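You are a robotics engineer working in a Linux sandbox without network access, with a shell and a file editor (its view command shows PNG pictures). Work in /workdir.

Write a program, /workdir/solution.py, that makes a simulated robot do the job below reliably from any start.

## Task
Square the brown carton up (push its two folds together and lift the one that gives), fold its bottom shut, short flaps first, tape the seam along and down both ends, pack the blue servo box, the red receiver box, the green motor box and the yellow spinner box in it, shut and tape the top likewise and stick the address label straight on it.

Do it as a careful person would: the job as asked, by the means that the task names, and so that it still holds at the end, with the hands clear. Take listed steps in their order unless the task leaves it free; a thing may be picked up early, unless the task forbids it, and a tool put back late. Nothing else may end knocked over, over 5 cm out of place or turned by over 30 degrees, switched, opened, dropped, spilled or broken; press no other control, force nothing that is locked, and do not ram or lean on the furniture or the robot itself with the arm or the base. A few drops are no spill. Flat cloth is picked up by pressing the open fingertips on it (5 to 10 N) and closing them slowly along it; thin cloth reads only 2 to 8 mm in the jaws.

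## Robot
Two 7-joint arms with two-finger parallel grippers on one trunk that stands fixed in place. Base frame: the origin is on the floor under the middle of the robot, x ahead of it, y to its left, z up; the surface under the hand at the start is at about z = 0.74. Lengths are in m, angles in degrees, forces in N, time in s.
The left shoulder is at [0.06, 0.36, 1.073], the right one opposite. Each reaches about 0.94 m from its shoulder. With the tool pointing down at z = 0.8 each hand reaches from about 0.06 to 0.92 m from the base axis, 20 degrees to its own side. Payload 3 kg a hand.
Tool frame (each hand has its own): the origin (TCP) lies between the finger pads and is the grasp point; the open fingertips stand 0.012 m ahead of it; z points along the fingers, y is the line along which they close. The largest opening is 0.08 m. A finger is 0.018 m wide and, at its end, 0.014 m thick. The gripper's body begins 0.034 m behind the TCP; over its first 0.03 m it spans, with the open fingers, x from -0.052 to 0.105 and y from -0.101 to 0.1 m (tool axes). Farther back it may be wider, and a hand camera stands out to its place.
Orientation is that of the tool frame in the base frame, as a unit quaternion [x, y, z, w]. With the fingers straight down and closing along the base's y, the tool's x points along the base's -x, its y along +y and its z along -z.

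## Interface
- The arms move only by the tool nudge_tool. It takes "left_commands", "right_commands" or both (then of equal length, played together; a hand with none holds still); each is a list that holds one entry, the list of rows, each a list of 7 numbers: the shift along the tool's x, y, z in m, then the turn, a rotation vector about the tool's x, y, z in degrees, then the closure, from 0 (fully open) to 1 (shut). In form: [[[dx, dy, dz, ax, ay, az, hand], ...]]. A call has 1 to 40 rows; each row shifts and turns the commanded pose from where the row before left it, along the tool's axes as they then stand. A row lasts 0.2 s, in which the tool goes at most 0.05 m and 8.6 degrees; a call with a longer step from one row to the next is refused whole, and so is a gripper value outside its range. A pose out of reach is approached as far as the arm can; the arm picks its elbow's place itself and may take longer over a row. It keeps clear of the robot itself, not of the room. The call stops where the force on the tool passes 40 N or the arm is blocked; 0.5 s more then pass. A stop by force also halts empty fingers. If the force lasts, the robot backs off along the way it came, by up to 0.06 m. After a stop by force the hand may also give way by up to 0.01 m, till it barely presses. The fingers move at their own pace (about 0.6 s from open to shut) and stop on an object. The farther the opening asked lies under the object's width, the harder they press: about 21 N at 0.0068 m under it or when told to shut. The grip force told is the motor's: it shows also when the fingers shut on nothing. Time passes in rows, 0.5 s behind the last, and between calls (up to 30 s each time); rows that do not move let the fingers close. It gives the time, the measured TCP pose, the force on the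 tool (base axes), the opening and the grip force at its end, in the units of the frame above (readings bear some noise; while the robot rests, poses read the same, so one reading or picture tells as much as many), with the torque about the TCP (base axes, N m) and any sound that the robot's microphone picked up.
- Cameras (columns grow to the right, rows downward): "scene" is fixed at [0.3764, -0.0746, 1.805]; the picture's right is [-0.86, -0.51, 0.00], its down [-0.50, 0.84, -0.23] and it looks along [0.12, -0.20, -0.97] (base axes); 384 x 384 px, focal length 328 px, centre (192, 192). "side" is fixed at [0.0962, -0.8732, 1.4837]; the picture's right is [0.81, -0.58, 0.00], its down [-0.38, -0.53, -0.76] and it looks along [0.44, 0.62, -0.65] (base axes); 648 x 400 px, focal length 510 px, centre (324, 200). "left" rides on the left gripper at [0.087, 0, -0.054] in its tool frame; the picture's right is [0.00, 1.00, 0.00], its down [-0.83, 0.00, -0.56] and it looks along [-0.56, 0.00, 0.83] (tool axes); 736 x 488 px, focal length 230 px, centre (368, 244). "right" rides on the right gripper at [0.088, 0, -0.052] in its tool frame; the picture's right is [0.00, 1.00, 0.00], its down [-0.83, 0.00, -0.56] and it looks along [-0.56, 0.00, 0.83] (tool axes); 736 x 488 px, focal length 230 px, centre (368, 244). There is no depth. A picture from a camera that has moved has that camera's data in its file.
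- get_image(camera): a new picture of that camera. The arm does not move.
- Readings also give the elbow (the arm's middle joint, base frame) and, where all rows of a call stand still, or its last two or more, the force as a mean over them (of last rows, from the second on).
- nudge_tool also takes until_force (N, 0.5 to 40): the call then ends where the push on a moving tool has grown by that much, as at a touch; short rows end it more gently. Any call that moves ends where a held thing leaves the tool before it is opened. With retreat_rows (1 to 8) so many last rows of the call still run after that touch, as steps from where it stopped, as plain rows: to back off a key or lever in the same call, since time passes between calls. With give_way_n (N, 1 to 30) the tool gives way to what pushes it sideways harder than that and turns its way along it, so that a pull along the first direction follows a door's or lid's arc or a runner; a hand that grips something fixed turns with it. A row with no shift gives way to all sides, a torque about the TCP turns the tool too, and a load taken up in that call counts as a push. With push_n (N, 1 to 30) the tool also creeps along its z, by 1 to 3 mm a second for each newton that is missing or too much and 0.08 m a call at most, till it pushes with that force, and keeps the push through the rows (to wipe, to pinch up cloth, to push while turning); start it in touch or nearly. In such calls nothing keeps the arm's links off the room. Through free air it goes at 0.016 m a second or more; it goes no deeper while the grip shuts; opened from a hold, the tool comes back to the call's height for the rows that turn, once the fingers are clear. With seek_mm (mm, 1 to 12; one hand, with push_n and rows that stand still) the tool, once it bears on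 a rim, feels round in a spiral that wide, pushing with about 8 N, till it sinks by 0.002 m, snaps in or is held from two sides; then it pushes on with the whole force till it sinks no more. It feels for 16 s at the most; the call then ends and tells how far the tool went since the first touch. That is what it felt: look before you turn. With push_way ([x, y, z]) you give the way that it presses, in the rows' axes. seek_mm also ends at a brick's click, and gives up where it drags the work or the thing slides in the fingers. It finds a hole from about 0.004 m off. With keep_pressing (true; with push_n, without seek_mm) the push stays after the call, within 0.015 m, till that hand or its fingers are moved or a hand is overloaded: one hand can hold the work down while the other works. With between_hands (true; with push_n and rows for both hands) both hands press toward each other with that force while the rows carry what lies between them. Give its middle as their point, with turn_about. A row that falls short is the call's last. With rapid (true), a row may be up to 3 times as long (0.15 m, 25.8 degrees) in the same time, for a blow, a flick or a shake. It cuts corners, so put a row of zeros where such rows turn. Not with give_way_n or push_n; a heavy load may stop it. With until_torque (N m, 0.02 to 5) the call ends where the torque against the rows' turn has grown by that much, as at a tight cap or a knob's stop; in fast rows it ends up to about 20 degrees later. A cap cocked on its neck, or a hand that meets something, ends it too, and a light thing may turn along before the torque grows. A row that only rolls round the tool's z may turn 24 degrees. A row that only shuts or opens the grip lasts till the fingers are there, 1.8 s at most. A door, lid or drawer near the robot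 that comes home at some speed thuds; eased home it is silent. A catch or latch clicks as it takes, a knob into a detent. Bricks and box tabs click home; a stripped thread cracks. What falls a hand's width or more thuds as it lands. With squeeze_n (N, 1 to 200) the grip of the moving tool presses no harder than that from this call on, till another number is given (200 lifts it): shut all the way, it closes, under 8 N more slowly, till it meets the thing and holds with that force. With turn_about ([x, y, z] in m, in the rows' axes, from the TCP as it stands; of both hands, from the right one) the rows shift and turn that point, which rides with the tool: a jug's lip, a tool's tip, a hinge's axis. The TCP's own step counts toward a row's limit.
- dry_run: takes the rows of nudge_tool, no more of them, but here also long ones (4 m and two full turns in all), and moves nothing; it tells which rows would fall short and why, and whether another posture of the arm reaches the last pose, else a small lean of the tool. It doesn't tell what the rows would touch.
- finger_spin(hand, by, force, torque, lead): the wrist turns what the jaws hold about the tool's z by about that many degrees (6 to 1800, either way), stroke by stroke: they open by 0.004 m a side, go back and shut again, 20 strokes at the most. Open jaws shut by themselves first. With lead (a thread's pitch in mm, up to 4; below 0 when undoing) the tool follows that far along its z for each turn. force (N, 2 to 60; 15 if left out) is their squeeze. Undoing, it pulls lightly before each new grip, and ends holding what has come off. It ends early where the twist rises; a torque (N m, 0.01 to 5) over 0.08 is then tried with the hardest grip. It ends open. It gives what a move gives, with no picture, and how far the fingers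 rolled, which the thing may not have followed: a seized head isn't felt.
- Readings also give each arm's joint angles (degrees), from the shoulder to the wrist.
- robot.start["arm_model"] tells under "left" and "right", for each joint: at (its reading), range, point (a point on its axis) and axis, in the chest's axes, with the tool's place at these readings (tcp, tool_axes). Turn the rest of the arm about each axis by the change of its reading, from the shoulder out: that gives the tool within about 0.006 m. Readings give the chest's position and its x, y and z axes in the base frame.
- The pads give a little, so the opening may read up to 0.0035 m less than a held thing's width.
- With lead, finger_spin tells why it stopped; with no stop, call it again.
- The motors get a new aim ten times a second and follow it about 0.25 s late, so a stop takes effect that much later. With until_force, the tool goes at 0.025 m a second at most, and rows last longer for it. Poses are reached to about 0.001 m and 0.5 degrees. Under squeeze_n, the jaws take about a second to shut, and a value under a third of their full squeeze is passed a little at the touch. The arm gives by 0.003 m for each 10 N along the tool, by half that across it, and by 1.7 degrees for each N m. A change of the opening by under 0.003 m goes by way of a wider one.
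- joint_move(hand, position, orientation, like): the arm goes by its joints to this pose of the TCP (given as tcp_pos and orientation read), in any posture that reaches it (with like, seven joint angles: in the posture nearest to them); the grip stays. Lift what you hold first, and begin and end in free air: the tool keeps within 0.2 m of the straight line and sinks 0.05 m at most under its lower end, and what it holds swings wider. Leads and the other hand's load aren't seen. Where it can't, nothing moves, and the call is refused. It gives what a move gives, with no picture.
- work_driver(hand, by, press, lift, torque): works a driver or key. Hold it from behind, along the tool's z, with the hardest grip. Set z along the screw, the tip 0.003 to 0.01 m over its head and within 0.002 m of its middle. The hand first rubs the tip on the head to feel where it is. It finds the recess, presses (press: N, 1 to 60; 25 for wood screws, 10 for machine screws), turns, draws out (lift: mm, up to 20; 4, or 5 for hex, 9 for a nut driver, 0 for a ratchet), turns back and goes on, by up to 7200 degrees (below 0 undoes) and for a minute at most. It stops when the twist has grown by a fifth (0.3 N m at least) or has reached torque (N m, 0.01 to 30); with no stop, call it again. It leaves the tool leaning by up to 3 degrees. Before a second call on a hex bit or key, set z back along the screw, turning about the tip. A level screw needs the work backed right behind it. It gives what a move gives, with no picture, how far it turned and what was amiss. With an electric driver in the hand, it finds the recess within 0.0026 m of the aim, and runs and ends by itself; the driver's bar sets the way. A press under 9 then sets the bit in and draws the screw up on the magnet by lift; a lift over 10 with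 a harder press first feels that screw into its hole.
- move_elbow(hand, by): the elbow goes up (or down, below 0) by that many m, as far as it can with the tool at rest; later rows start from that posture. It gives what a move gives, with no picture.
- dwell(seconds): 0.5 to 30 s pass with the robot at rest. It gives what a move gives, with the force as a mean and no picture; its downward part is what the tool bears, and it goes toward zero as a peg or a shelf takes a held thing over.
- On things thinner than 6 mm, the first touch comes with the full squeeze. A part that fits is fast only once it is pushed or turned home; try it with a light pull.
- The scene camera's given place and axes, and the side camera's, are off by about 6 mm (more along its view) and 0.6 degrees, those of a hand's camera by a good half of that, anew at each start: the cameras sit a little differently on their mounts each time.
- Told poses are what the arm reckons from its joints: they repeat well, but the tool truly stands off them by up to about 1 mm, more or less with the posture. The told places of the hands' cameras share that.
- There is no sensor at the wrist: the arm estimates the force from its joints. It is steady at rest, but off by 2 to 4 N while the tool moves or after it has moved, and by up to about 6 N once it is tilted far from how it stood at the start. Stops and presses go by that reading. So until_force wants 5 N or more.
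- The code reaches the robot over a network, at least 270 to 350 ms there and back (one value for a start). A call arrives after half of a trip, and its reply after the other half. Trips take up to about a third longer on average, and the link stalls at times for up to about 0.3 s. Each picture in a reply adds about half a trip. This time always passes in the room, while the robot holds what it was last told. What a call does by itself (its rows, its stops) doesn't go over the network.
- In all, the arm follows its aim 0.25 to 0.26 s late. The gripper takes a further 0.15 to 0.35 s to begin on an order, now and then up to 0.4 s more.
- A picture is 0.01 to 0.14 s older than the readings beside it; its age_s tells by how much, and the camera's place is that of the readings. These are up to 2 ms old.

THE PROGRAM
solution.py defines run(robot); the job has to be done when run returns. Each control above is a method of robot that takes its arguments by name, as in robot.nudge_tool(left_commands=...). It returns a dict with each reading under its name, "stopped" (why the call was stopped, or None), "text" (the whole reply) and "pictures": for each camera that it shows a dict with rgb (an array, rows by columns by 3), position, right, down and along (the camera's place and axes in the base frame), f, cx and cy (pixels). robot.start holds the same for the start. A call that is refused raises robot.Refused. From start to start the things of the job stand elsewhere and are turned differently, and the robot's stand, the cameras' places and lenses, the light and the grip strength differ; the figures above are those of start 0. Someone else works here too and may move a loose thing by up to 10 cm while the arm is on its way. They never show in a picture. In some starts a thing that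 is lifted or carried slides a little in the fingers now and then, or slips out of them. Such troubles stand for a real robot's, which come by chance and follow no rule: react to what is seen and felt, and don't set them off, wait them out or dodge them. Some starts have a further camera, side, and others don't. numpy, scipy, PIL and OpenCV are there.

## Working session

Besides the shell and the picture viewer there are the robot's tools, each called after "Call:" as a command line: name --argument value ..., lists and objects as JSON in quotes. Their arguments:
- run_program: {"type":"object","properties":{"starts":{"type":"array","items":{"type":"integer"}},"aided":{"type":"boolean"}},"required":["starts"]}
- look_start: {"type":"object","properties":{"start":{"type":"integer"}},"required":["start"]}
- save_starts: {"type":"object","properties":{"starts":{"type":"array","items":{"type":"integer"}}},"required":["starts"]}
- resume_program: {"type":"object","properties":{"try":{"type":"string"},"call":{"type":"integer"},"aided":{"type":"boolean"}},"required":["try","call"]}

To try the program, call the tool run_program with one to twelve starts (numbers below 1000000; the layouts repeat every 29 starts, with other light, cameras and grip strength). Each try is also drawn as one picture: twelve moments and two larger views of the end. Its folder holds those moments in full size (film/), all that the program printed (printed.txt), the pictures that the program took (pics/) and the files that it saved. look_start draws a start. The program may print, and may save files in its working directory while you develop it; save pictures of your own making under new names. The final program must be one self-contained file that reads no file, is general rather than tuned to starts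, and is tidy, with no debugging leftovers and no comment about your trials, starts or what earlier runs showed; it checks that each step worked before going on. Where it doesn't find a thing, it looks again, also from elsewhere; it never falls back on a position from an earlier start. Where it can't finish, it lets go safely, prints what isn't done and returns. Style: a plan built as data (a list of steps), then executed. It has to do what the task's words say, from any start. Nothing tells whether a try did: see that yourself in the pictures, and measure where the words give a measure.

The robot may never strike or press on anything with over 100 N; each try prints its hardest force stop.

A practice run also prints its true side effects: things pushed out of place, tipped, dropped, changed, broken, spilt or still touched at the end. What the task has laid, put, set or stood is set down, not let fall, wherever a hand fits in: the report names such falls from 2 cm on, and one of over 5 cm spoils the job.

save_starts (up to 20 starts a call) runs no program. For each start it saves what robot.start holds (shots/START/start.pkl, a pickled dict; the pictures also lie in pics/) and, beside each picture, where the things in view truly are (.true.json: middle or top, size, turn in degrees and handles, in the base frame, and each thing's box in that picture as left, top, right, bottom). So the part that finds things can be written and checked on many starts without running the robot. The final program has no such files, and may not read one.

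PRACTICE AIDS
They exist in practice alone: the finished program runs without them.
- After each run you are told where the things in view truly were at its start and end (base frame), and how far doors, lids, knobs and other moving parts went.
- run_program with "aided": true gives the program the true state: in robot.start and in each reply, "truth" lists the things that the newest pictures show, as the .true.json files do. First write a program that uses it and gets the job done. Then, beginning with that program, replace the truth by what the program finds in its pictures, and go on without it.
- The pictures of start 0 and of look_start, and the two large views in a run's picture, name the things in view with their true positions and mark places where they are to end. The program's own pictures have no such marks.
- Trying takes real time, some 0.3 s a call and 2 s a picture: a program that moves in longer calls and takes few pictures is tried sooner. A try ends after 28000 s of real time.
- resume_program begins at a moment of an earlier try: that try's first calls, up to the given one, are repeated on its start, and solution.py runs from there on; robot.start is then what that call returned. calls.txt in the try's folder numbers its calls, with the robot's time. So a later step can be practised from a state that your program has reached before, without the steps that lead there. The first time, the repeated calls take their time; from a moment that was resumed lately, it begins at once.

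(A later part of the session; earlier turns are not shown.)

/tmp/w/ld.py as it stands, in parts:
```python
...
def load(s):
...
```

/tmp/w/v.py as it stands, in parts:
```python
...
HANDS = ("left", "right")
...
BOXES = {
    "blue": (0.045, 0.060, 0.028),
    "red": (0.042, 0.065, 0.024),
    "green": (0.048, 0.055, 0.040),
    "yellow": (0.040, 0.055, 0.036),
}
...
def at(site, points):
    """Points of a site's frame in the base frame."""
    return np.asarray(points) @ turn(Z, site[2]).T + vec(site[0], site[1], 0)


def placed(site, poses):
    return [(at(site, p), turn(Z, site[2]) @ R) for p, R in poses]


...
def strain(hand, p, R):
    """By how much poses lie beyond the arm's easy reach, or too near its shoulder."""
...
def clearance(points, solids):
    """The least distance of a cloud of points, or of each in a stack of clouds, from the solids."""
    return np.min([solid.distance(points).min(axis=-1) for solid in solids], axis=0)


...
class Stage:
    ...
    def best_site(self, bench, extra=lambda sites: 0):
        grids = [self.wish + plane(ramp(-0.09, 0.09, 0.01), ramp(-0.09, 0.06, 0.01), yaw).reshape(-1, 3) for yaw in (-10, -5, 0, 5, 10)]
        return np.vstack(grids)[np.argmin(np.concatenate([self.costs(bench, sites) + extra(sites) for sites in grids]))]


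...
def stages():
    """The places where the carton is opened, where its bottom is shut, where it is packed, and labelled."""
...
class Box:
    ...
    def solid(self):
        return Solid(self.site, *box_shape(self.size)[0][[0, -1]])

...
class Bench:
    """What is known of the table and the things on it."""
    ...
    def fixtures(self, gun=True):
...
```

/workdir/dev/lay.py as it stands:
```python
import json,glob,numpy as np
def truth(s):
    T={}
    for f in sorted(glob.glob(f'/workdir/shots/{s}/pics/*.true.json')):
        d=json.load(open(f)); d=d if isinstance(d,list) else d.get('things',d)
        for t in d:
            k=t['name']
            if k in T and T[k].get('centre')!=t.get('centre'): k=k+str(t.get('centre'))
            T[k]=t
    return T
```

```bash
cd /workdir; cat /tmp/w/v.py | head -20; echo ...; cat /tmp/w/ld.py; cat /tmp/w/all29.py; cat dev/mock.py; ls /tmp/w; cat /tmp/survey.py
```

```text
"""Square a flat carton up, tape its bottom, pack it, tape its top and label it.

The hands' cameras find each thing by fitting its outline. Every motion is laid out in the
frame of the thing that it works on; the places of work are chosen for reach and clearance.
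PLAN, at the end, lists the steps. Each step looks, acts and checks, and is tried again if
its check fails.
"""
import itertools
import math

import cv2
import numpy as np
from scipy.optimize import least_squares
from scipy.spatial import cKDTree
from scipy.spatial.transform import Rotation

X, Y, Z = np.eye(3)
HANDS = ("left", "right")
SHOULDER = {"left": np.array([0.06, 0.36, 1.073]), "right": np.array([0.06, -0.36, 1.073])}
TABLE = 0.74
...
from v import *
import pickle,time,sys,os
sys.path.insert(0,'/workdir/dev')
from lay import truth
np.set_printoptions(precision=1,suppress=True,linewidth=160)
GUN={0:(0.632,-0.641,7),4:(0.608,-0.72,32),25:(0.704,-0.701,-2),27:(0.566,-0.613,-5)}
FLAT={4:dict(centre=(0.534,-0.374),yaw=-77)}
def err(a,b,per=360): return np.r_[(a[:2]-b[:2])*1000,wrap(a[2]-b[2],per)]
def load(s):
    S=pickle.load(open(f'/workdir/runs/048_start{s}/survey.pkl','rb'))
    P=[Picture(o['hand'],o['shot'],0.08,np.zeros(6)) for o in S]
    f=f'm{s}.pkl'
    if not os.path.exists(f): pickle.dump(calibrate(P),open(f,'wb'))
    m=pickle.load(open(f,'rb')); P=[Picture(o['hand'],o['shot'],0.08,m[o['hand']]) for o in S]
    for h in HANDS:
        Q=[p for p in P if p.hand==h]
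        for p in Q: p.correct(m[h])
        c=table_cast(Q)
        for p in Q: p.balance(c)
    return P,truth(s)
def draw(p,models,free=True):
    im=p.rgb.astype(np.uint8).copy()
    if free: im[(p.free-cv2.erode(p.free,np.ones((3,3))))>0]=(0,255,255)
    for m in models:
        _,_,pts=outline(p,m,3)
        for u,v in pts: im[int(round(v)),int(round(u))]=(255,0,255)
    return im
# rough bench for all 29 layouts from the start pictures and the truth
from ld import *
out={}
for s in range(29):
    S=pickle.load(open(f'/workdir/shots/{s}/start.pkl','rb')); T=truth(s)
    P=[Picture(h,S['pictures'][h],0.08,np.zeros(6)) for h in S['pictures']]
    for p in P:
        if p.hand not in HANDS: p.free[:]=1
        p.balance(table_cast([p]))
    front,mat=table_edges(P); lf=leaflet_foot(P)
    reg=(front,front+0.5,-0.8,mat)
    t=T.get('brown carton')
    flat=vec(*t['centre'][:2],t['yaw']+90) if t else fit(P,'card',standing(tube_shape),(*search(P,'card',tube_shape(2),np.arange(-90,90,6),reg)[0],2),(.02,.02,10,.1))[0][:3]
    t=T.get('red tape gun')
    if t: gun=beside((*t['centre'][:2],t['yaw']),0.1415,-0.0505); q=1
    else: gun,q=fit(P,'gun',standing(gun_shape),search(P,'gun',gun_shape(),np.arange(-60,60,6),(front,front+0.6,-0.95,-0.3))[0],(.02,.02,10))
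    t=T['address label']; fd=vec(*t['centre'][:2],t['yaw']+90)
    bx={n:vec(*t['centre'][:2],t['yaw']) for n in BOXES for k,t in T.items() if k.startswith(n) and k.endswith('box')}
    out[s]=dict(front=front,mat=mat,leaflet=lf,flat=flat,gun=gun,feeder=fd,boxes=bx)
    f=lambda v:f'{v[0]:.2f},{v[1]:.2f},{v[2]:.0f}'
    print(s,f'front {front:.3f} mat {mat:.2f} lf {lf:.2f} d {lf-front:.2f} gun',f(gun),round(q,1),len(bx))
pickle.dump(out,open('all29.pkl','wb'))
"""Kinematics-only stand-in for the robot, to catch slips in the code."""
import pickle, numpy as np
from scipy.spatial.transform import Rotation as Rot
class Mock:
    class Refused(Exception): pass
    def __init__(self, s):
        self.start = pickle.load(open(f'/workdir/shots/{s}/start.pkl','rb'))
        self.r = {k:v for k,v in self.start.items() if k not in ('pictures','arm_model')}
        self.r['text']=''; self.trace=[]; self.held={'left':0,'right':0}
    def nudge_tool(self, left_commands=None, right_commands=None, **o):
        r=dict(self.r); n=0; tr={}
        if left_commands and right_commands: assert len(left_commands[0])==len(right_commands[0])
        for h,c in (('left',left_commands),('right',right_commands)):
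            p=np.array(r[h+'_tcp_pos']); R=Rot.from_quat(r[h+'_orientation']).as_matrix(); tr[h]=[(p,R)]
            if not c: continue
            n=len(c[0]); assert 1<=n<=40; tr[h]=[]
            for row in c[0]:
                assert np.linalg.norm(row[:3])<=0.05 and np.linalg.norm(row[3:6])<=8.6 and 0<=row[6]<=1,row
                p=p+R@row[:3]; R=R@Rot.from_rotvec(np.radians(row[3:6])).as_matrix(); tr[h].append((p,R))
            r[h+'_tcp_pos']=list(p); r[h+'_orientation']=list(Rot.from_matrix(R).as_quat()); r[h+'_width']=max(self.held[h],0.08*(1-row[6]))
        for i in range(n): self.trace.append({h:t[min(i,len(t)-1)] for h,t in tr.items()})
        r['clock']+=0.2*n+0.85; self.r=r; return r
    def dwell(self, seconds):
        assert 0.5<=seconds<=30
        self.r=dict(self.r); self.r['clock']+=seconds+0.35; return self.r
    def joint_move(self, hand, position, orientation, like=None):
        r=dict(self.r); r[hand+'_tcp_pos']=position; r[hand+'_orientation']=orientation; r['clock']+=7; self.r=r; return r
    def get_image(self, camera):
        self.r['clock']+=0.45
        return {'pictures':{camera:self.start['pictures'][camera]},'text':'','stopped':None}
all29.pkl
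all29.py
cal.py
col.py
dims.py
ld.py
m0.pkl
m25.pkl
m27.pkl
m4.pkl
survey.pkl
sv.py
v.py

CAMERA_AT = vec(0.087, 0, -0.053)
CAMERA_AXES = frame(vec(-0.561, 0, 0.828), Y)

def view(eye, target, azimuth):
    R = frame(vec(*target) - eye, vec(cos(azimuth), sin(azimuth), 0)) @ CAMERA_AXES.T
    return vec(*eye) - R @ CAMERA_AT, R

SURVEY = [
    (view((0.45, 0.02, 1.15), (0.65, -0.06, TABLE), 80), view((0.44, -0.50, 1.15), (0.66, -0.5, TABLE), 90)),
    (view((0.42, 0.08, 1.02), (0.78, -0.2, TABLE), 52), view((0.44, -0.62, 1.02), (0.82, -0.42, TABLE), 118)),
    (view((0.52, -0.01, 1.08), (0.58, -0.05, TABLE), 55), view((0.60, -0.60, 1.08), (0.65, -0.57, TABLE), 125)),
    (view((0.58, 0.10, 1.12), (0.58, -0.2, TABLE), 0), view((0.58, -0.66, 1.12), (0.58, -0.38, TABLE), 180)),
]

def run(robot):
    import pickle
    arms = Arms(robot)
    out=[]
    for pair in SURVEY:
        arms.travel(TABLE + 0.16, *pair)
        for h in HANDS:
            r = robot.get_image(camera=h)
            out.append(dict(hand=h, shot=r['pictures'][h], pose=arms.pose(h), q=arms.reading[h+'_joint angles']))
    pickle.dump(out, open('survey.pkl','wb'))
    print(list(r), arms.reading['clock'], [o['q'] for o in out[-2:]])
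```

```bash
cd /workdir; cat dev/lib.py | head -150; cat dev/mk.sh; cat dev/lay.py; cat dev/mont.py
```

```text
import math, time
import numpy as np
import cv2
from scipy.spatial.transform import Rotation as Rot

X, Y, Z = np.eye(3)
HANDS = ("left", "right")


def vec(*a):
    return np.array(a, float)


def unit(v):
    v = np.asarray(v, float)
    return v / np.linalg.norm(v)


def turn(axis, deg):
    return Rot.from_rotvec(unit(axis) * math.radians(deg)).as_matrix()


def frame(z, x=None, y=None):
    z = unit(z)
    if x is not None:
        x = unit(np.asarray(x, float) - z * np.dot(x, z))
        return np.column_stack([x, np.cross(z, x), z])
    y = unit(np.asarray(y, float) - z * np.dot(y, z))
    return np.column_stack([np.cross(y, z), y, z])


DOWN = frame(-Z, y=Y)


def rotvec(A, B):
    return Rot.from_matrix(A.T @ B).as_rotvec()


class Bot:
    def __init__(self, robot):
        self.robot = robot
        self.last = robot.start
        self.grip = {h: (1.0 if robot.start[h + "_grasp_force"] > 5 else round(max(0.0, 1 - robot.start[h + "_width"] / 0.08), 2)) for h in HANDS}
        self.cmd = {h: self.pose(h) for h in HANDS}
        self.n = 0

    def pose(self, h):
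        return np.array(self.last[h + "_tcp_pos"], float), Rot.from_quat(self.last[h + "_orientation"]).as_matrix()

    def force(self, h):
        return np.array(self.last[h + "_contact_force"], float)

    def sync(self, *hs):
        for h in hs or HANDS:
            self.cmd[h] = self.pose(h)

    def note(self, tag="", hands=HANDS):
        r = self.last
        f = lambda v, k=1, d=0: ",".join(f"{x*k:.{d}f}" for x in v)
        s = f"[{self.n}]{tag} t{r['clock']:.0f}"
        for h in hands:
            p, R = self.pose(h)
            s += f" |{h[0].upper()} {f(p,1000)} e{f(p - self.cmd[h][0],1000)} F{f(self.force(h))} w{r[h+'_width']*1000:.1f}"
        if r.get("stopped"):
            s += " STOP " + str(r["stopped"])[:110]
        for l in r["text"].split("\n"):
            if "sound" in l.lower() or "heard" in l.lower() or "microphone" in l.lower():
                s += " SND " + l
        print(s[:230])

    def path(self, left=None, right=None, step=0.04, deg=7.0, tag="", **opt):
        """left/right: lists of waypoints (p, R[, grip]) of equal length."""
        ways = {h: w for h, w in zip(HANDS, (left, right)) if w}
        count = len(next(iter(ways.values())))
        cur = {h: self.cmd[h] for h in ways}
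        grip = dict(self.grip)
        seq = {h: [] for h in ways}
        for i in range(count):
            n = 1
            tgt = {}
            for h, w in ways.items():
                p = cur[h][0] if w[i][0] is None else np.asarray(w[i][0], float)
                R = cur[h][1] if w[i][1] is None else w[i][1]
                if len(w[i]) > 2 and w[i][2] is not None:
                    grip[h] = w[i][2]
                tgt[h] = (p, R)
                n = max(n, math.ceil(np.linalg.norm(p - cur[h][0]) / step - 1e-6),
                        math.ceil(np.degrees(np.linalg.norm(rotvec(cur[h][1], R))) / deg - 1e-6))
            for h in ways:
                (p0, R0), (p1, R1) = cur[h], tgt[h]
                rv = rotvec(R0, R1)
                for k in range(1, n + 1):
                    seq[h].append((p0 + (p1 - p0) * k / n, R0 @ Rot.from_rotvec(rv * k / n).as_matrix(), grip[h]))
                cur[h] = tgt[h]
        total = len(next(iter(seq.values())))
        calls = math.ceil(total / 40)
        size = math.ceil(total / calls)
        for a in range(0, total, size):
            args = {}
            for h in ways:
                p0, R0 = self.cmd[h]
                rows = []
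                for p, R, g in seq[h][a:a + size]:
                    rows.append([*map(float, R0.T @ (p - p0)), *map(float, np.degrees(rotvec(R0, R))), float(g)])
                    p0, R0 = p, R
                args[h + "_commands"] = [rows]
                self.cmd[h] = (p0, R0)
                self.grip[h] = g
            self.last = self.robot.nudge_tool(**args, **opt)
            self.n += 1
            self.note(tag, ways)
            short = [l for l in self.last["text"].split("\n") if "out of reach" in l]
            if short:
                print("   SHORT", short)
            if self.last.get("stopped") or short:
                self.sync(*ways)
                return False
        return True

    def go(self, h, p=None, R=None, g=None, **opt):
        return self.path(**{h: [(p, R, g)]}, **opt)

    def look(self, cam):
        r = self.robot.get_image(camera=cam)
        self.n += 1
        self.truth = r.get("truth")
        return r["pictures"][cam]


CAM_AT = vec(0.087, 0, -0.054)
CAM_AXES = np.column_stack([vec(0, 1, 0), unit([-0.828, 0, -0.561]), unit([-0.561, 0, 0.828])])


def view(eye, target, right):
    """Tool pose that puts the hand camera at eye, looking at target, picture's right along right."""
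    eye = np.asarray(eye, float)
    C = frame(np.asarray(target) - eye, x=right)
    R = C @ CAM_AXES.T
    return eye - R @ CAM_AT, R


class Arm:
    """Kinematics of one arm, from the model that the robot gives."""

    def __init__(self, start, hand):
        m = start["arm_model"][hand]
        chest = np.array(start["chest axes"], float).T
        origin = np.array(start["chest position"], float)
        self.at = np.radians(m["at"])
        self.low, self.high = np.radians(m["range"]).T
#!/bin/bash
cd /workdir/dev; cat lib.py "$@" > ../solution.py; python3 -m py_compile ../solution.py
import json,glob,numpy as np
def truth(s):
    T={}
    for f in sorted(glob.glob(f'/workdir/shots/{s}/pics/*.true.json')):
        d=json.load(open(f)); d=d if isinstance(d,list) else d.get('things',d)
        for t in d:
            k=t['name']
            if k in T and T[k].get('centre')!=t.get('centre'): k=k+str(t.get('centre'))
            T[k]=t
    return T
#!/usr/bin/env python3
"""mont.py out cols scale files... (file may be file:l,t,r,b crop)"""
import sys
from PIL import Image, ImageDraw
out,cols,sc=sys.argv[1],int(sys.argv[2]),float(sys.argv[3])
ims=[]
for f in sys.argv[4:]:
    crop=None
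    if ':' in f: f,c=f.split(':'); crop=tuple(map(int,c.split(',')))
    im=Image.open(f).convert('RGB')
    if crop: im=im.crop(crop)
    im=im.resize((int(im.width*sc),int(im.height*sc)),Image.LANCZOS)
    ImageDraw.Draw(im).text((3,3),f.split('/')[-1],fill=(255,255,0))
    ims.append(im)
w=max(i.width for i in ims);h=max(i.height for i in ims)
W=Image.new('RGB',(w*cols,h*((len(ims)+cols-1)//cols)))
for k,i in enumerate(ims): W.paste(i,((k%cols)*w,(k//cols)*h))
W.save(out)
```

View /workdir/start0/pics/000_side.png

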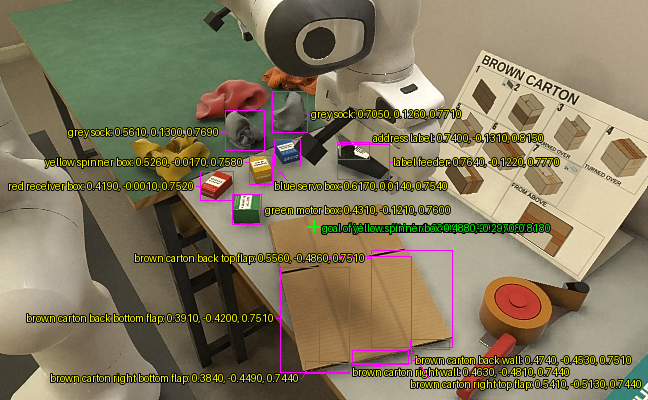

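```bash
cd /workdir/dev; for f in e2 e6 e7 e8 e8b e9; do echo "#### $f"; cat $f.py; done
```

```text
#### e2

def run(robot):
    b = Bot(robot)
    RL = frame(-Z, x=Y); RR = turn(X,-12)@frame(-Z, x=-Y)
    fl = vec(0.538,-0.164,TABLE); fr = vec(0.538,-0.524,TABLE)
    def lf(d,t=8,up=0.0005):
        R=turn(X,-t)@RL
        return fl-Y*d+R@vec(0.008,0,-0.012)+Z*(0.016*math.sin(math.radians(t))+up),R
    def arc(a,d,up=0.0):
        a=math.radians(a); return fr+Y*d+vec(0,0.15*(1-math.cos(a)),0.15*math.sin(a))+vec(0,-0.002,0.001+up)+RR@vec(0.008,0,-0.012),RR
    b.path(left=[lf(-0.012,up=0.12)], right=[arc(0,-0.012,0.12)+(1,)])
    b.path(left=[lf(-0.012,up=0.01)+(1,),lf(-0.012)], right=[arc(0,-0.012,0.01),arc(0,-0.012)],step=0.02)
    b.path(left=[lf(0.002)], right=[arc(0,0.002)],step=0.003)
    b.path(right=[arc(6,0.002)],step=0.003); tell(b)
    for d in [0.004,0.006,0.008]:
        b.path(left=[lf(d)], right=[arc(6,d)],step=0.003); tell(b)
    b.path(left=[lf(0.006),lf(0.005),lf(0.004),lf(0.003)], right=[arc(12,0.006),arc(18,0.005),arc(24,0.004),arc(30,0.003)],step=0.005)
    tell(b)
    a0=30
    for a,t in [(45,10),(60,25),(75,28),(90,28)]:
        b.path(left=[lf(0.002,t)],right=[arc(a0,0.002)],tag='tilt')
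        b.path(right=[arc(t,0.002) for t in np.linspace(a0,a,5)[1:]],tag=f'a{a}'); a0=a
        tell(b)
    b.look('side'); b.look('scene')
    b.path(right=[arc(t,0.002) for t in np.linspace(90,60,10)[1:]],tag=f'back'); tell(b)
    b.look('side')
#### e6

def run(robot):
    b = Bot(robot); tell(b)
    R0=frame(-Z, x=-Y)
    def fin(C,lean,over=0.008):
        R=turn(X,-lean)@R0
        return C+R@vec(0.008,0,-0.012+over),R
    c=thing(b.last['truth'],'brown carton')
    B=vec(0.538,c['centre'][1]-0.105,TABLE+0.006)
    def C(th,dr=0.0):
        a=math.radians(th); return B+(0.15+dr)*vec(0,-math.cos(a),math.sin(a))+vec(0,-0.002,0.002)
    b.path(right=[fin(C(106),12,0.003),fin(C(106),30,0.008)],step=0.004,deg=3); tell(b)
    b.path(right=[fin(C(108,-0.003),30)],step=0.002); tell(b)
    pl,Rl=b.cmd['left']
    b.path(left=[(pl+vec(0,0.03,0.06),Rl),(vec(0.5,0.1,1.0),Rl)],step=0.02); tell(b)
    b.look('side')
    for a0,a1 in ((108,120),(120,135),(135,148)):
        b.path(right=[fin(C(t,-0.003),30) for t in np.linspace(a0,a1,6)[1:]],tag=str(a1)); tell(b)
    b.look('side')
    b.path(right=[fin(C(t,-0.001),30) for t in np.linspace(148,120,12)[1:]],tag='back'); tell(b)
    b.path(right=[fin(C(t,0.003),30) for t in np.linspace(120,100,10)[1:]],tag='back'); tell(b)
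    b.path(right=[fin(C(t,0.006),30) for t in np.linspace(100,70,10)[1:]],tag='back'); tell(b)
    b.go('right',b.cmd['right'][0]+vec(0,-0.05,0.05))
    b.look('side'); tell(b,'',b.truth)
#### e7

def run(robot):
    b = Bot(robot); tell(b)
    def both(seq,**k):
        ok=b.path(left=[s[0]+(1,) for s in seq],right=[s[1]+(1,) for s in seq],**k)
        print('    qL',b.last['left_joint angles'],'qR',b.last['right_joint angles']); tell(b)
        return ok
    c=vec(0.538,-0.314,0.818); a=Y; H=0.108
    m=c+Z*0.03
    both([spit(m+Z*0.12,a,H+0.03,35,0),spit(m,a,H+0.03,35,0)])
    both([spit(m,a,H+0.005,35,0),spit(m,a,H-0.003,35,0)],step=0.005)
    both([spit(m+Z*0.03,a,H-0.003,35,0),spit(m+Z*0.1,a,H-0.003,10,0)],step=0.01,deg=3)
    b.look('side')
    both([spit(m+Z*0.1,a,H-0.003,10,r) for r in np.linspace(0,90,20)[1:]])
    b.look('side')
    e=vec(c[0]+0.03,c[1],0.8655)
    both([spit(e+Z*0.02,a,H-0.003,15,90),spit(e,a,H-0.003,15,90)],step=0.005)
    both([spit(e,a,H+0.005,15,90),spit(e,a,H+0.05,15,90)],step=0.004)
    b.look('side'); tell(b,'',b.truth)
#### e8

def run(robot):
    b = Bot(robot); tell(b)
    c=vec(0.5525,-0.314,0.866); a=Y
    def press(phi,r,tilt=18,up=0.0):
        out=[]
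        for s in (1,-1):
            n=-s*a
            hinge=c+s*a*0.1065+Z*0.047
            R=turn(np.cross(Z,n),-tilt)@frame(-Z,x=-X)
            f=math.radians(phi); d=Z*math.cos(f)+n*math.sin(f); o=Z*math.sin(f)-n*math.cos(f)
            w=R[:,1]*np.sign(R[:,1]@n)
            P=hinge+d*r+o*0.002+Z*up
            # lowest fingertip edge toward the flap
            edges=[0.012*R[:,2]+w*k for k in (0.04,0.054)]
            e=min(edges,key=lambda e:e@o)
            out.append((P-(0.012*R[:,2]+w*0.047)-o*((e-(0.012*R[:,2]+w*0.047))@o),R))
        return out
    both(b,[[(b.cmd[h][0]+Z*0.05+Y*s*0.04,b.cmd[h][1]) for h,s in zip(HANDS,(1,-1))],press(-25,0.06)],g=0); joints(b)
    b.look('side')
    both(b,[press(p,0.06-0.02*max(p,0)/90) for p in range(-20,91,10)]); joints(b)
    b.look('side')
    both(b,[press(p,0.04) for p in range(95,126,5)])
    both(b,[press(p,0.04) for p in range(130,141,5)]); joints(b)
    b.look('side')
    both(b,[press(p,0.04) for p in range(135,59,-5)]+[press(60,0.04,up=0.1)])
    b.look('side'); tell(b,'',b.truth)
#### e8b

def run(robot):
    b = Bot(robot); tell(b)
    c=vec(0.5525,-0.314,0.866); a=Y
    def press(phi,r,tilt=18,up=0.0):
        out=[]
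        for s in (1,-1):
            n=-s*a
            hinge=c+s*a*0.1065+Z*0.047
            R=turn(np.cross(Z,n),-tilt)@frame(-Z,x=-X)
            f=math.radians(phi); d=Z*math.cos(f)+n*math.sin(f); o=Z*math.sin(f)-n*math.cos(f)
            w=R[:,1]*np.sign(R[:,1]@n)
            P=hinge+d*r+o*0.002+Z*up
            edges=[0.012*R[:,2]+w*k for k in (0.04,0.054)]
            e=min(edges,key=lambda e:e@o)
            out.append((P-(0.012*R[:,2]+w*0.047)-o*((e-(0.012*R[:,2]+w*0.047))@o),R))
        return out
    def ang(): print('    ==',now(b,'left bottom flap'),now(b,'right bottom flap'))
    def cycle(top,hold,back=5):
        both(b,[press(p,0.04) for p in range(70,top+1,5)]); ang()
        while hold>0:
            b.last=robot.dwell(seconds=min(hold,30)); hold-=30
        b.note(); ang()
        both(b,[press(p,0.04) for p in np.arange(top,64,-back)]); ang()
    cycle(140,0); cycle(140,10); cycle(140,60); cycle(155,2); cycle(140,0,2)
#### e9

def run(robot):
    b = Bot(robot); tell(b)
    c=vec(0.553,-0.314,0.866); c2=vec(0.57,-0.30,0.866)
    R=frame(-Z,x=-Y); P=c+vec(-0.0768,0,0.108)
    b.path(left=[(b.cmd['left'][0]+Z*0.12,None)],right=[(b.cmd['right'][0]+Z*0.12,None)])
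    b.path(left=[(vec(0.5,0.05,1.08),DOWN)])
    b.path(right=[(P+Z*0.06,R,0.6),(P,R,0.6),(P,R,1)],step=0.03); tell(b)
    b.path(right=[(P+Z*0.015,R)],step=0.005); tell(b)
    seq=[(c+(c2-c)*k+turn(Z,-90*k)@(P-c)+Z*0.015,turn(Z,-90*k)@R) for k in np.linspace(0,1,16)[1:]]
    p,R=seq[-1]
    b.path(right=seq+[(p-Z*0.008,R),(p-Z*0.015,R)]); tell(b)
    b.path(right=[(None,None,0.6),(p+Z*0.06,R,0.6)]); tell(b)
    c=c2; a=Y
    def press(phi,r,tilt=30,up=0.0):
        out=[]
        for s in (1,-1):
            n=-s*a
            hinge=c+s*a*0.0765+Z*0.0505
            R=turn(np.cross(Z,n),-tilt)@frame(-Z,x=-n)
            f=math.radians(phi); d=Z*math.cos(f)+n*math.sin(f); o=Z*math.sin(f)-n*math.cos(f)
            out.append(tip(hinge+d*r+o*0.002+Z*up,-o,R))
        return out
    both(b,[press(-25,0.06,up=0.06),press(-25,0.06)],g=1); joints(b)
    if not both(b,[press(p,0.06-0.02*max(p,0)/90) for p in range(-20,61,5)]): return
    if not both(b,[press(p,0.045) for p in range(65,96,5)]): return
    b.last=robot.dwell(seconds=6); b.look('side')
    both(b,[press(p,0.045) for p in range(90,39,-5)]+[press(30,0.06,up=0.06)])
    b.look('side'); tell(b,'',b.truth)
    # hold
    top=c[2]+0.0505+0.002
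    Rh=turn(Z,-40)@turn(Y,-30)@DOWN
    Ph=vec(c[0]-0.06,c[1],top)
    def hold(up): return tip(Ph+Z*up,-Z,Rh)+(0.45,)
    M=turn(Z,10); roller=vec(0.582,-0.66,0.769)+M@vec(0.1415,-0.0505,0)
    p,R=gun_tool(roller,M)
    b.path(right=[(vec(0.5,-0.6,1.0),R,0.3)])
    b.path(left=[hold(0.08)]); b.path(left=[hold(0.01),hold(-0.003)],step=0.008); tell(b); joints(b)
    b.path(right=[(p+Z*0.08,R,0.3),(p,R,0.3),(p,R,1)],step=0.025)
    b.path(right=[(p+Z*0.03,R,1)],step=0.006)
    b.path(right=[(p+Z*0.25,R,1)],step=0.03); joints(b)
    b.look('side'); tell(b,'',b.truth,1)
```

```bash
cd /workdir/dev; for f in e10 e12 e17 e19 e21 e25; do echo "#### $f"; cat $f.py; done
```

```text
#### e10

def run(robot):
    b = Bot(robot)
    c=vec(0.568,-0.309,0.9187); t=turn(Z,2)@-X; H=0.1085; r=0.012; a=np.cross(t,Z)
    def G(s,z,al): return gun_tool(c+t*s+Z*z,gun_axes(t,al))
    def g(seq,**k):
        ok=b.path(right=[G(*s) for s in seq],**k); return ok
    p,R=b.cmd['left']; b.path(left=[(p-Z*0.003,R)])
    g([(-H-0.05,0.06,100),(-H-0.03,-0.06,112)],step=0.03,deg=5)
    g([(-H-r-0.004,-0.06,112),(-H-r+0.009,-0.06,112)],step=0.003)
    g([(-H-r+0.009,-0.03,112)],step=0.006)
    g([(-H-r+0.009,-0.003,112)],step=0.006)
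    g([(-H-r+0.009,0.004,112),(-H-r+0.009,0.008,110),(-H+0.002,0.009,100)],step=0.003)
    g([(-H+0.07,0.009,85)],step=0.006,deg=3); tell(b)
    R2=turn(t,50)@frame(-Z,x=a)
    def side(up,out=0): return tip(c+a*(0.058+out)+Z*up,-Z,R2)+(1,)
    p,R=b.cmd['left']
    b.path(left=[(p+Z*0.02,R),(p+Z*0.04+a*0.08,R),side(0.03,0.03),side(0.01),side(0.003),side(-0.004)],step=0.02)
    g([(0.04,0.009,80),(H-0.03,0.008,70),(H,0.008,60)],step=0.008,deg=3)
    g([(H+r+0.003,0.008,55),(H+r+0.003,-0.004,20)],step=0.004,deg=4); joints(b)
    g([(H+r-0.005,-0.006,20)],step=0.003)
    g([(H+r-0.005,-0.03,20)],step=0.006)
    g([(H+r-0.005,-0.06,20)],step=0.006); joints(b); tell(b)
    g([(H+r+0.004,-0.062,25),(H+r+0.006,-0.062,55)],step=0.004,deg=3)
    g([(H+r+0.05,-0.062,55)],step=0.006)
    g([(H+r+0.06,0.05,62)],step=0.02)
    p,R=b.cmd['left']
    M=turn(Z,10); roller=vec(0.582,-0.66,0.769)+M@vec(0.1415,-0.0505,0)
    pg,Rg=gun_tool(roller,M)
    b.path(left=[(p+Z*0.03+a*0.02,R),(p+Z*0.1+a*0.15,R)],step=0.02); tell(b)
    b.path(right=[(vec(0.42,-0.55,1.15),None),(pg+Z*0.25,Rg),(pg+Z*0.02,Rg)],step=0.03)
    b.path(right=[(pg,Rg),(pg,Rg,0.3),(pg+Z*0.15,Rg)],step=0.006)
    b.path(left=[view(c+vec(-0.2,0.1,0.05),c+vec(-0.1,0,-0.03),X)],right=[view(c+vec(0.2,-0.08,0.05),c+vec(0.1,0,-0.03),-X-Y)])
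    b.look('left'); b.look('right'); b.look('side'); tell(b,'',b.truth,1)
#### e12

def run(robot):
    b = Bot(robot); tell(b)
    c=vec(0.5695,-0.304,0.866); a=turn(Z,3)@Y; H=0.0785
    m=c-Z*0.015
    pl,Rl=b.cmd['left']; pr,Rr=b.cmd['right']
    b.path(left=[(pl+vec(0,0.08,0.12),None,1)],right=[(pr+vec(0,-0.05,0.15),None,1)])
    b.path(left=[(vec(0.5,-0.05,1.08),DOWN)],right=[(vec(0.55,-0.5,1.08),DOWN)]); joints(b)
    both(b,[spit(m+Z*0.2,a,H+0.08,70,0),spit(m+Z*0.2,a,H+0.08,40,-45),spit(m+Z*0.15,a,H+0.04,35,-90)],g=1); joints(b)
    both(b,[spit(m,a,H+0.02,35,-90)]); joints(b)
    both(b,[spit(m,a,H+0.005,35,-90),spit(m,a,H-0.003,35,-90)],step=0.005)
    both(b,[spit(m+Z*0.03,a,H-0.003,35,-90),spit(m+Z*0.11,a,H-0.003,10,-90)],step=0.01,deg=3); joints(b)
    b.look('side')
    both(b,[spit(m+Z*0.11,a,H-0.003,10,r) for r in np.linspace(-90,0,15)[1:]]); joints(b)
    b.look('side')
    both(b,[spit(m+Z*0.11,a,H-0.003,10,r) for r in np.linspace(0,90,15)[1:]]); joints(b)
    b.look('side')
    e=vec(c[0]-0.01,c[1],TABLE+0.0527+0.015)
    both(b,[spit(e+Z*0.08,a,H-0.003,28,90),spit(e+Z*0.01,a,H-0.003,28,90)],step=0.01,deg=3)
    both(b,[spit(e,a,H-0.003,28,90)],step=0.004); joints(b)
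    b.look('side')
    both(b,[spit(e,a,H+0.005,28,90),spit(e+Z*0.02,a,H+0.04,28,90),spit(e+Z*0.2,a,H+0.06,50,90)],step=0.01)
    b.look('side'); tell(b,'',b.truth)
#### e17

def run(robot):
    b = Bot(robot)
    c=vec(0.558,-0.304,0.792); a=turn(Z,3)@Y; t=np.cross(a,Z)
    def splay(phi,r,tilt=25,gap=0.0):
        return [flap_touch(c,n,0.0765,0.0505,phi,r,lean(n,tilt,-n),False,gap) for n in (-a,a)]
    l,r=up(splay(0,0.06,gap=0.006),0.08)
    b.path(left=[(vec(0.5,-0.05,1.08),DOWN)],right=[(vec(0.55,-0.5,1.08),DOWN)])
    if not travel(b,1,left=l,right=r): return
    if not both(b,[splay(0,0.062,gap=0.006)],step=0.02): return
    if not both(b,[splay(p,0.06-0.015*max(0,-p-60)/65,25-15*max(0,-p-60)/65) for p in range(0,-126,-5)]): return
    rest(b,2)
    both(b,[splay(p,0.045,10) for p in range(-115,-54,10)]+[up(splay(-55,0.045,15),0.08)])
    # pin
    Rp=lean(-a,35,a)
    pin=lambda dz:(c+a*0.0765+Z*(0.0525+dz)-0.004*Rp[:,2]+(Z*0.0+a*0.0)+Rp[:,0]*-0.009,Rp,0.0)
    def pin(dz):
        return tip(c+a*0.076+Z*(0.0525+dz),-Z,Rp)+(0.0,)
    b.path(left=[pin(0.03),pin(0.008)],step=0.02); b.path(left=[pin(-0.006)],step=0.004); tell(b)
    b.look('side')
    for n,top in ((t,-75),(-t,-25)):
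        R=turn(t,8)@frame(-Z,x=-a)
        S=lambda phi,gap=0:flap_touch(c,n,0.1065,0.047,phi,0.06,R,False,gap)
        p,_=S(0,0.008)
        travel(b,1,right=(p+Z*0.03,R),high=0.95)
        b.path(right=[S(0,0.008)]+[S(p) for p in range(0,top-1,-5)]); tell(b); joints(b)
        b.path(right=[S(p) for p in range(top+10,-19,10)]+[(S(-15)[0]+Z*0.06,R)]); tell(b)
    b.path(left=[pin(0.04)]); tell(b)
    travel(b,left=(vec(0.35,0.35,1.1),DOWN))
    def pack(name,yaw,h,w,side,floor,err,sg=22):
        p={'b':(0.733,-0.023),'r':(0.469,-0.076),'g':(0.393,-0.022),'y':(0.595,-0.012)}[name[0]]
        R=turn(Z,yaw)@DOWN; R=R@turn(Y,sg); assert R[2,0]>0
        P=vec(p[0],p[1],TABLE+h+0.001)
        g=1-min(0.08,w+0.025)/0.08
        if not travel(b,g,right=(P+Z*0.06,R)): return
        if not b.path(right=[(P,R,g),(P,R,1),(P,R,1),(P+Z*0.04,R,1)],step=0.02): return
        c,t=true_carton(b,'side'); a=np.cross(Z,t)
        R=frame(-Z,x=side*a)@turn(Y,22); P=c+a*side*0.032+t*err
        at=lambda z:(vec(P[0],P[1],z),R)
        travel(b,right=at(0.93))
        b.path(right=[at(0.89)],step=0.02)
        b.path(right=[at(floor+h+0.003)],step=0.005,until_force=10)
        g=1-(w+0.008)/0.08
        b.path(right=[(None,None,g),(None,None,g),at(0.93)],step=0.015); tell(b)
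        print([(x['name'][:4],x['centre'],x['yaw'],x['tilt']) for x in b.last['truth'] if x['name'].startswith(name)])
    pack('blue servo box',114,0.028,0.045,1,0.746,0.0)
    pack('red receiver box',19,0.024,0.065,-1,0.747,0.004,10)
    pack('green motor box',-1,0.04,0.055,1,0.774,-0.004)
    pack('yellow spinner box',-9,0.036,0.055,-1,0.771,0.0)
    travel(b,right=view(c+Z*0.3,c,Y))
    b.look('side'); b.look('right')
#### e19

def run(robot):
    b = Bot(robot)
    c,t=true_carton(b,'side'); a=np.cross(Z,t); print(c,t)
    Rp=lean(-a,35,a)
    def pin(dz):
        return tip(c+a*0.076+Z*(0.0525+dz),-Z,Rp)+(1.0,)
    R=turn(t,8)@frame(-Z,x=-a)
    b.path(right=[(b.cmd['right'][0]+vec(0,-0.12,0),None)])
    travel(b,1,left=pin(0.04)[:2])
    b.path(left=[pin(0.008)],step=0.02); b.path(left=[pin(-0.008)],step=0.004); tell(b)
    for n,p0 in ((t,-42),(-t,-15)):
        S=lambda phi,gap=0:flap_touch(c,n,0.1065,0.047,phi,0.058-0.018*min(1,max(phi,0)/90),R,True,gap)
        p,_=S(p0,0.004)
        travel(b,1,right=(p+Z*0.04,R),high=0.95)
        b.path(right=[S(p0,0.004)])
        if not b.path(right=[S(p) for p in range(p0+5,31,5)]): return
        tell(b); b.note()
        if not b.path(right=[S(p) for p in range(35,91,5)]): return
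        tell(b); b.note()
        if not b.path(right=[S(p) for p in range(95,156,5)]): return
        tell(b); rest(b,4)
        b.path(right=[S(p) for p in range(150,84,-5)]+[(S(85)[0]+Z*0.06,R)]); tell(b)
    b.path(left=[pin(0.04)]); tell(b)
    c,t=true_carton(b,'side'); a=np.cross(Z,t); print(c,t)
    def press(phi,gap=0):
        return [flap_touch(c,n,0.0765,0.0505,phi,0.06-0.015*min(1,max(phi,0)/60),lean(n,min(50,max(30,-phi-10)),-n),True,gap) for n in (-a,a)]
    l,r=[(p-n*0.015,R) for (p,R),n in zip(press(-78),(-a,a))]
    travel(b,1,high=0.93,left=l,right=r); tell(b)
    b.look('side')
    if not both(b,[press(p) for p in range(-78,-35,6)]): return
    if not both(b,[press(p) for p in range(-30,1,6)]): return
    if not both(b,[press(p) for p in range(5,61,5)]): return
    if not both(b,[press(p) for p in range(65,96,5)]): return
    rest(b,6); b.look('side')
    both(b,[press(p) for p in range(90,39,-5)]+[up(press(30),0.06)])
    b.look('side'); tell(b,'',b.truth)
#### e21

def run(robot):
    b = Bot(robot)
    t0=turn(Z,11)@X
    M=turn(Z,10); roller=vec(0.587,-0.66,0.769)+M@vec(0.1415,-0.0505,0)
    pg,Rg=gun_tool(roller,M)
    c=vec(0.5717,-0.3414,0.792+0.0527); t=-t0; H=0.1085; r=0.012; a=np.cross(t,Z)
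    def G(s,z,al): return gun_tool(c+t*s+Z*z,gun_axes(t,al))
    def g(seq,**k):
        assert b.path(right=[G(*s) for s in seq],**k)
    e=G(-H-0.03,0.04,100)
    g([(-H-0.019,0.0,108),(-H-0.017,-0.055,110)],step=0.015,deg=5); joints(b); b.look('side')
    g([(-H-r+0.009,-0.055,112)],step=0.003); tell(b)
    g([(-H-r+0.009,-0.03,112)],step=0.006)
    g([(-H-r+0.009,-0.003,112)],step=0.006)
    g([(-H-r+0.009,0.004,112),(-H-r+0.009,0.008,110),(-H+0.002,0.009,100)],step=0.003)
    g([(-H+0.07,0.009,85)],step=0.006,deg=3); tell(b)
    R2=turn(t,50)@frame(-Z,x=a)
    def side(up,out=0): return tip(c+a*(0.058+out)+Z*up,-Z,R2)+(1,)
    p,R=b.cmd['left']
    assert b.path(left=[(p+Z*0.05,R),(p+Z*0.07+a*0.08,R),side(0.05,0.03),side(0.01),side(0.003),side(-0.004)],step=0.02); tell(b)
    g([(0.04,0.009,80),(H-0.03,0.008,70),(H,0.008,60)],step=0.008,deg=3); tell(b)
    g([(H+r+0.003,0.008,55),(H+r+0.003,-0.004,20)],step=0.004,deg=4); joints(b)
    g([(H+r-0.005,-0.006,20)],step=0.003)
    g([(H+r-0.005,-0.03,20)],step=0.006)
    g([(H+r-0.005,-0.055,20)],step=0.006); joints(b); tell(b); b.look('side')
    g([(H+r+0.004,-0.057,25),(H+r+0.006,-0.057,55)],step=0.004,deg=3)
    g([(H+r+0.05,-0.057,55)],step=0.006)
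    g([(H+r+0.06,0.05,62)],step=0.02)
    p,R=b.cmd['left']
    b.path(left=[(p+Z*0.03+a*0.02,R),(p+Z*0.15+a*0.15,R)],step=0.02); tell(b)
    b.path(right=[(vec(0.42,-0.55,1.15),None),(pg+Z*0.25,Rg),(pg+Z*0.02,Rg)],step=0.03)
    b.path(right=[(pg,Rg),(pg,Rg,0.3),(pg+Z*0.15,Rg)],step=0.006)
    b.look('side'); tell(b,'',b.truth,1)
#### e25

def run(robot):
    b = Bot(robot); b.grip['right']=1
    c=vec(0.5695,-0.304,0.9187); t=-turn(Z,3)@X; a=np.cross(t,Z)
    def lab(T=None): print('    ',[(x['centre'],x['yaw'],x['tilt'],x['foot_top_z']) for x in (T or b.last['truth']) if x['name']=='address label']); tell(b)
    Rh=turn(Z,-60)@turn(Y,-48)@DOWN
    end=c-a*0.03+t*0.045
    on=lambda s,up,R=Rh: tip(end+a*0.02-t*s+Z*up,-Z,R)
    p,R=b.cmd['right']; p=p+Z*0.005
    b.path(right=[(p,R)])
    assert travel(b,1,high=1.0,left=(on(0.015,0.05)[0]+a*0.1,Rh)); assert b.path(left=[on(0.015,0.03)],step=0.02)
    assert b.path(left=[on(0.015,0.004),on(0.015,-0.003)],step=0.005); lab()
    b.path(right=[(None,None,0.85)]*3); b.look('right'); lab(b.truth)
    R=turn(a,-10)@R if (turn(a,-10)@R)[2,2]<R[2,2] else turn(a,10)@R
    for k in (1,2,3,4):
        assert b.path(right=[(p-t*0.007*k+Z*0.002*k,R)],step=0.002,deg=3); lab()
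    b.look('right')
    assert b.path(right=[(p-t*0.035+Z*0.06,R)],step=0.008); b.look('right'); lab(b.truth)
    assert b.path(right=[(vec(0.55,-0.55,1.1),None)])
    b.look('side')
    assert b.path(left=[on(0.015,0.02),on(0.05,0.03),on(0.05,-0.003),on(0.05,0.02),on(0.08,0.04),on(0.08,-0.003),on(0.08,0.01)],step=0.006); lab()
    assert b.path(left=[on(0.1,0.03),on(0.1,-0.003),on(0.1,0.05)],step=0.006); lab()
    assert travel(b,1,left=(vec(0.45,0.0,1.1),DOWN))
    assert travel(b,0,right=view(c+vec(0,-0.05,0.22),c,Y)); b.look('right'); lab(b.truth)
```

```bash
cd /tmp/w; cat > mkv.sh <<'E'
#!/bin/bash
cat /workdir/src/p[1-4]*.py > /tmp/w/v.py
E
chmod +x mkv.sh; ./mkv.sh; cat > plan.py <<'E'
from ld import *
A=pickle.load(open('all29.pkl','rb'))
def bench(s):
    a=A[s]; lf=a['leaflet'] if 0.41<a['leaflet']-a['front']<0.48 else a['front']+0.45
    b=Bench(a['front'],a['mat'],lf); b.gun=a['gun']; b.feeder=a['feeder']
    b.boxes={n:Box(v,BOXES[n]) for n,v in a['boxes'].items()}
    return b,a['flat']
if __name__=='__main__':
    t=time.time(); S=stages(); print(time.time()-t,{k:len(v.points) for k,v in S.items()})
    f=lambda v:f'{v[0]:.3f},{v[1]:.3f},{v[2]:3.0f}'
    for s in range(29):
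        b,flat=bench(s); t=time.time(); o=f'{s:2d} fr{b.front:.2f} lf{b.leaflet:.2f} flat {f(flat)} '
        for k,st in S.items():
            site=st.best_site(b); pts=at(site,st.points)
            room=clearance(pts,b.fixtures()); sr=max(strain(h,*p) for h in HANDS for p in placed(site,st.poses[h]))
            inway=''.join(n[0] for n,x in b.boxes.items() if clearance(pts,[x.solid()])<0.012)
            o+=f'| {f(site)} r{room*1000:3.0f} s{sr*1000:3.0f} {inway:3s}'
        print(o,f'{time.time()-t:.1f}s')
E
python3 plan.py
```

```text
0.01652812957763672 {'lying': 1139, 'bottom up': 1322, 'top up': 1030, 'label': 424}
 0 fr0.35 lf0.80 flat 0.530,-0.314,-22 | 0.510,-0.310, -5 r 29 s-73 g  | 0.565,-0.310,  0 r 45 s  1    | 0.545,-0.315,  0 r 26 s-12    | 0.535,-0.315,  0 r 73 s-27     4.2s
 1 fr0.34 lf0.80 flat 0.538,-0.269,  0 | 0.500,-0.300,-10 r 28 s-77 b  | 0.565,-0.310,  0 r 38 s  1    | 0.535,-0.315,  0 r 27 s -5    | 0.535,-0.315,  0 r 63 s-27     4.5s
 2 fr0.35 lf0.81 flat 0.495,-0.365,-12 | 0.510,-0.310,  0 r 27 s-82 rg | 0.565,-0.320,  0 r 30 s -5    | 0.545,-0.315,  0 r 29 s-12 g  | 0.535,-0.315,  0 r 45 s-27     4.1s
 3 fr0.35 lf0.76 flat 0.533,-0.408,  9 | 0.530,-0.320,  0 r 44 s-62 bgy| 0.535,-0.310,  5 r 27 s -5 gy | 0.495,-0.315,  5 r 25 s -6 g  | 0.535,-0.315,  0 r 42 s-27 g   4.3s
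 4 fr0.35 lf0.80 flat 0.534,-0.376, 13 | 0.530,-0.320,  0 r 30 s-62 rgy| 0.565,-0.310,  0 r 40 s  1 rg | 0.545,-0.315,  0 r 24 s-12 rgy| 0.535,-0.315,  0 r 69 s-27 rg  4.0s
 5 fr0.45 lf0.89 flat 0.648,-0.225,-14 | 0.550,-0.280,-10 r 29 s-57 b  | 0.575,-0.310,  0 r 56 s -8    | 0.565,-0.315,  0 r 33 s-14    | 0.535,-0.315,  0 r156 s-27     4.4s
 6 fr0.35 lf0.81 flat 0.457,-0.225,  5 | 0.520,-0.310,-10 r 26 s-57 g  | 0.565,-0.310,  0 r 51 s  1    | 0.545,-0.315,  0 r 33 s-12    | 0.535,-0.315,  0 r 87 s-27     4.0s
 7 fr0.45 lf0.92 flat 0.644,-0.255,  0 | 0.550,-0.320,  0 r 41 s-49 b  | 0.575,-0.310,  0 r 91 s -8    | 0.565,-0.315,  0 r 85 s-14    | 0.535,-0.315,  0 r164 s-27     4.1s
 8 fr0.36 lf0.82 flat 0.471,-0.350,  4 | 0.530,-0.320,  0 r 48 s-62 brg| 0.565,-0.310,  0 r 29 s  1 b  | 0.545,-0.315,  0 r 36 s-12    | 0.535,-0.315,  0 r 67 s-27     4.4s
 9 fr0.40 lf0.87 flat 0.588,-0.304,  8 | 0.520,-0.310, -5 r 28 s-67 b  | 0.565,-0.310,  0 r 58 s  1    | 0.545,-0.315,  0 r 48 s-12    | 0.535,-0.315,  0 r139 s-27     4.3s
10 fr0.35 lf0.80 flat 0.538,-0.269,  0 | 0.490,-0.300,-10 r 26 s-84    | 0.565,-0.310,  0 r 41 s  1    | 0.535,-0.315,  0 r 29 s -5    | 0.535,-0.315,  0 r 63 s-27     4.4s
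11 fr0.45 lf0.90 flat 0.594,-0.379, -2 | 0.540,-0.320,  0 r 75 s-55 brg| 0.565,-0.310,  0 r 89 s  1 br | 0.555,-0.315,  0 r 82 s-19    | 0.535,-0.315,  0 r114 s-27     4.1s
12 fr0.45 lf0.87 flat 0.672,-0.368,-24 | 0.540,-0.320,  0 r 58 s-55 brgy| 0.565,-0.310,  0 r 90 s  1 gy | 0.555,-0.315,  0 r 76 s-19 gy | 0.535,-0.315,  0 r 90 s-27 y   4.5s
13 fr0.34 lf0.78 flat 0.542,-0.271, 13 | 0.480,-0.310,-10 r 27 s-83 bg | 0.545,-0.310,  5 r 32 s-13    | 0.505,-0.315,  5 r 30 s-13    | 0.535,-0.315,  0 r 56 s-27     4.3s
14 fr0.35 lf0.82 flat 0.563,-0.267, 13 | 0.510,-0.310,  0 r 26 s-82 g  | 0.565,-0.310,  0 r 45 s  1    | 0.545,-0.315,  0 r 39 s-12 g  | 0.535,-0.315,  0 r 78 s-27     4.3s
15 fr0.35 lf0.77 flat 0.533,-0.306, 22 | 0.480,-0.310,-10 r 30 s-83 b  | 0.545,-0.310,  5 r 25 s-13    | 0.495,-0.315,  5 r 32 s -6    | 0.535,-0.315,  0 r 49 s-27     4.5s
16 fr0.45 lf0.90 flat 0.668,-0.278, -2 | 0.540,-0.300,-10 r 27 s-50 by | 0.565,-0.310,  0 r 62 s  1    | 0.555,-0.315,  0 r 55 s-19    | 0.535,-0.315,  0 r152 s-27     4.2s
17 fr0.35 lf0.79 flat 0.506,-0.364, 27 | 0.530,-0.320,  0 r 24 s-62 bgy| 0.565,-0.310,  0 r 27 s  1    | 0.525,-0.325,  0 r 29 s -5    | 0.535,-0.315,  0 r 60 s-27     4.6s
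18 fr0.35 lf0.81 flat 0.523,-0.261, 22 | 0.470,-0.310, -5 r 29 s-99 y  | 0.565,-0.310,  0 r 41 s  1    | 0.535,-0.315,  0 r 31 s -5    | 0.535,-0.315,  0 r 83 s-27     4.4s
19 fr0.45 lf0.91 flat 0.698,-0.278,-10 | 0.540,-0.320,  0 r 37 s-55 r  | 0.565,-0.310,  0 r 76 s  1    | 0.555,-0.315,  0 r 86 s-19    | 0.535,-0.315,  0 r167 s-27     4.4s
20 fr0.39 lf0.84 flat 0.545,-0.295,  3 | 0.510,-0.310, -5 r 25 s-73 r  | 0.565,-0.310,  0 r 52 s  1 r  | 0.545,-0.315,  0 r 47 s-12    | 0.535,-0.315,  0 r103 s-27     4.5s
21 fr0.35 lf0.82 flat 0.497,-0.212,-14 | 0.510,-0.310, -5 r 30 s-73 g  | 0.565,-0.310,  0 r 52 s  1    | 0.545,-0.315,  0 r 36 s-12    | 0.535,-0.315,  0 r 90 s-27     4.3s
22 fr0.35 lf0.79 flat 0.464,-0.247,  7 | 0.440,-0.290,-10 r 27 s-111    | 0.575,-0.300,  0 r 25 s -2    | 0.465,-0.335,  5 r 26 s -3    | 0.535,-0.315,  0 r 61 s-27     4.7s
23 fr0.35 lf0.82 flat 0.499,-0.297, 11 | 0.470,-0.320,-10 r 29 s-82 g  | 0.565,-0.310,  0 r 41 s  1    | 0.535,-0.315,  0 r 29 s -5 g  | 0.535,-0.315,  0 r 63 s-27     4.4s
24 fr0.35 lf0.80 flat 0.563,-0.268, 31 | 0.520,-0.300,  0 r 27 s-83 bg | 0.565,-0.310,  0 r 42 s  1    | 0.535,-0.315,  0 r 31 s -5    | 0.535,-0.315,  0 r 77 s-27     4.4s
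25 fr0.45 lf0.92 flat 0.734,-0.263, 13 | 0.540,-0.320,  0 r 44 s-55 b  | 0.565,-0.310,  0 r 98 s  1 b  | 0.555,-0.315,  0 r108 s-19    | 0.535,-0.315,  0 r168 s-27     4.6s
26 fr0.34 lf0.77 flat 0.526,-0.308,  4 | 0.450,-0.290,  5 r 28 s-138 g  | 0.545,-0.320,  5 r 29 s-19    | 0.485,-0.305, 10 r 27 s-21 g  | 0.535,-0.315,  0 r 52 s-27     4.3s
27 fr0.35 lf0.76 flat 0.507,-0.287,  7 | 0.450,-0.280,-10 r 25 s-116 by | 0.525,-0.290, 10 r 25 s-15    | 0.485,-0.315,  5 r 27 s -0    | 0.535,-0.315,  0 r 42 s-27     4.6s
28 fr0.45 lf0.92 flat 0.638,-0.269,  0 | 0.540,-0.320, -5 r 33 s-46    | 0.565,-0.310,  0 r 76 s  1    | 0.555,-0.315,  0 r 73 s-19    | 0.535,-0.315,  0 r147 s-27     4.3s
```

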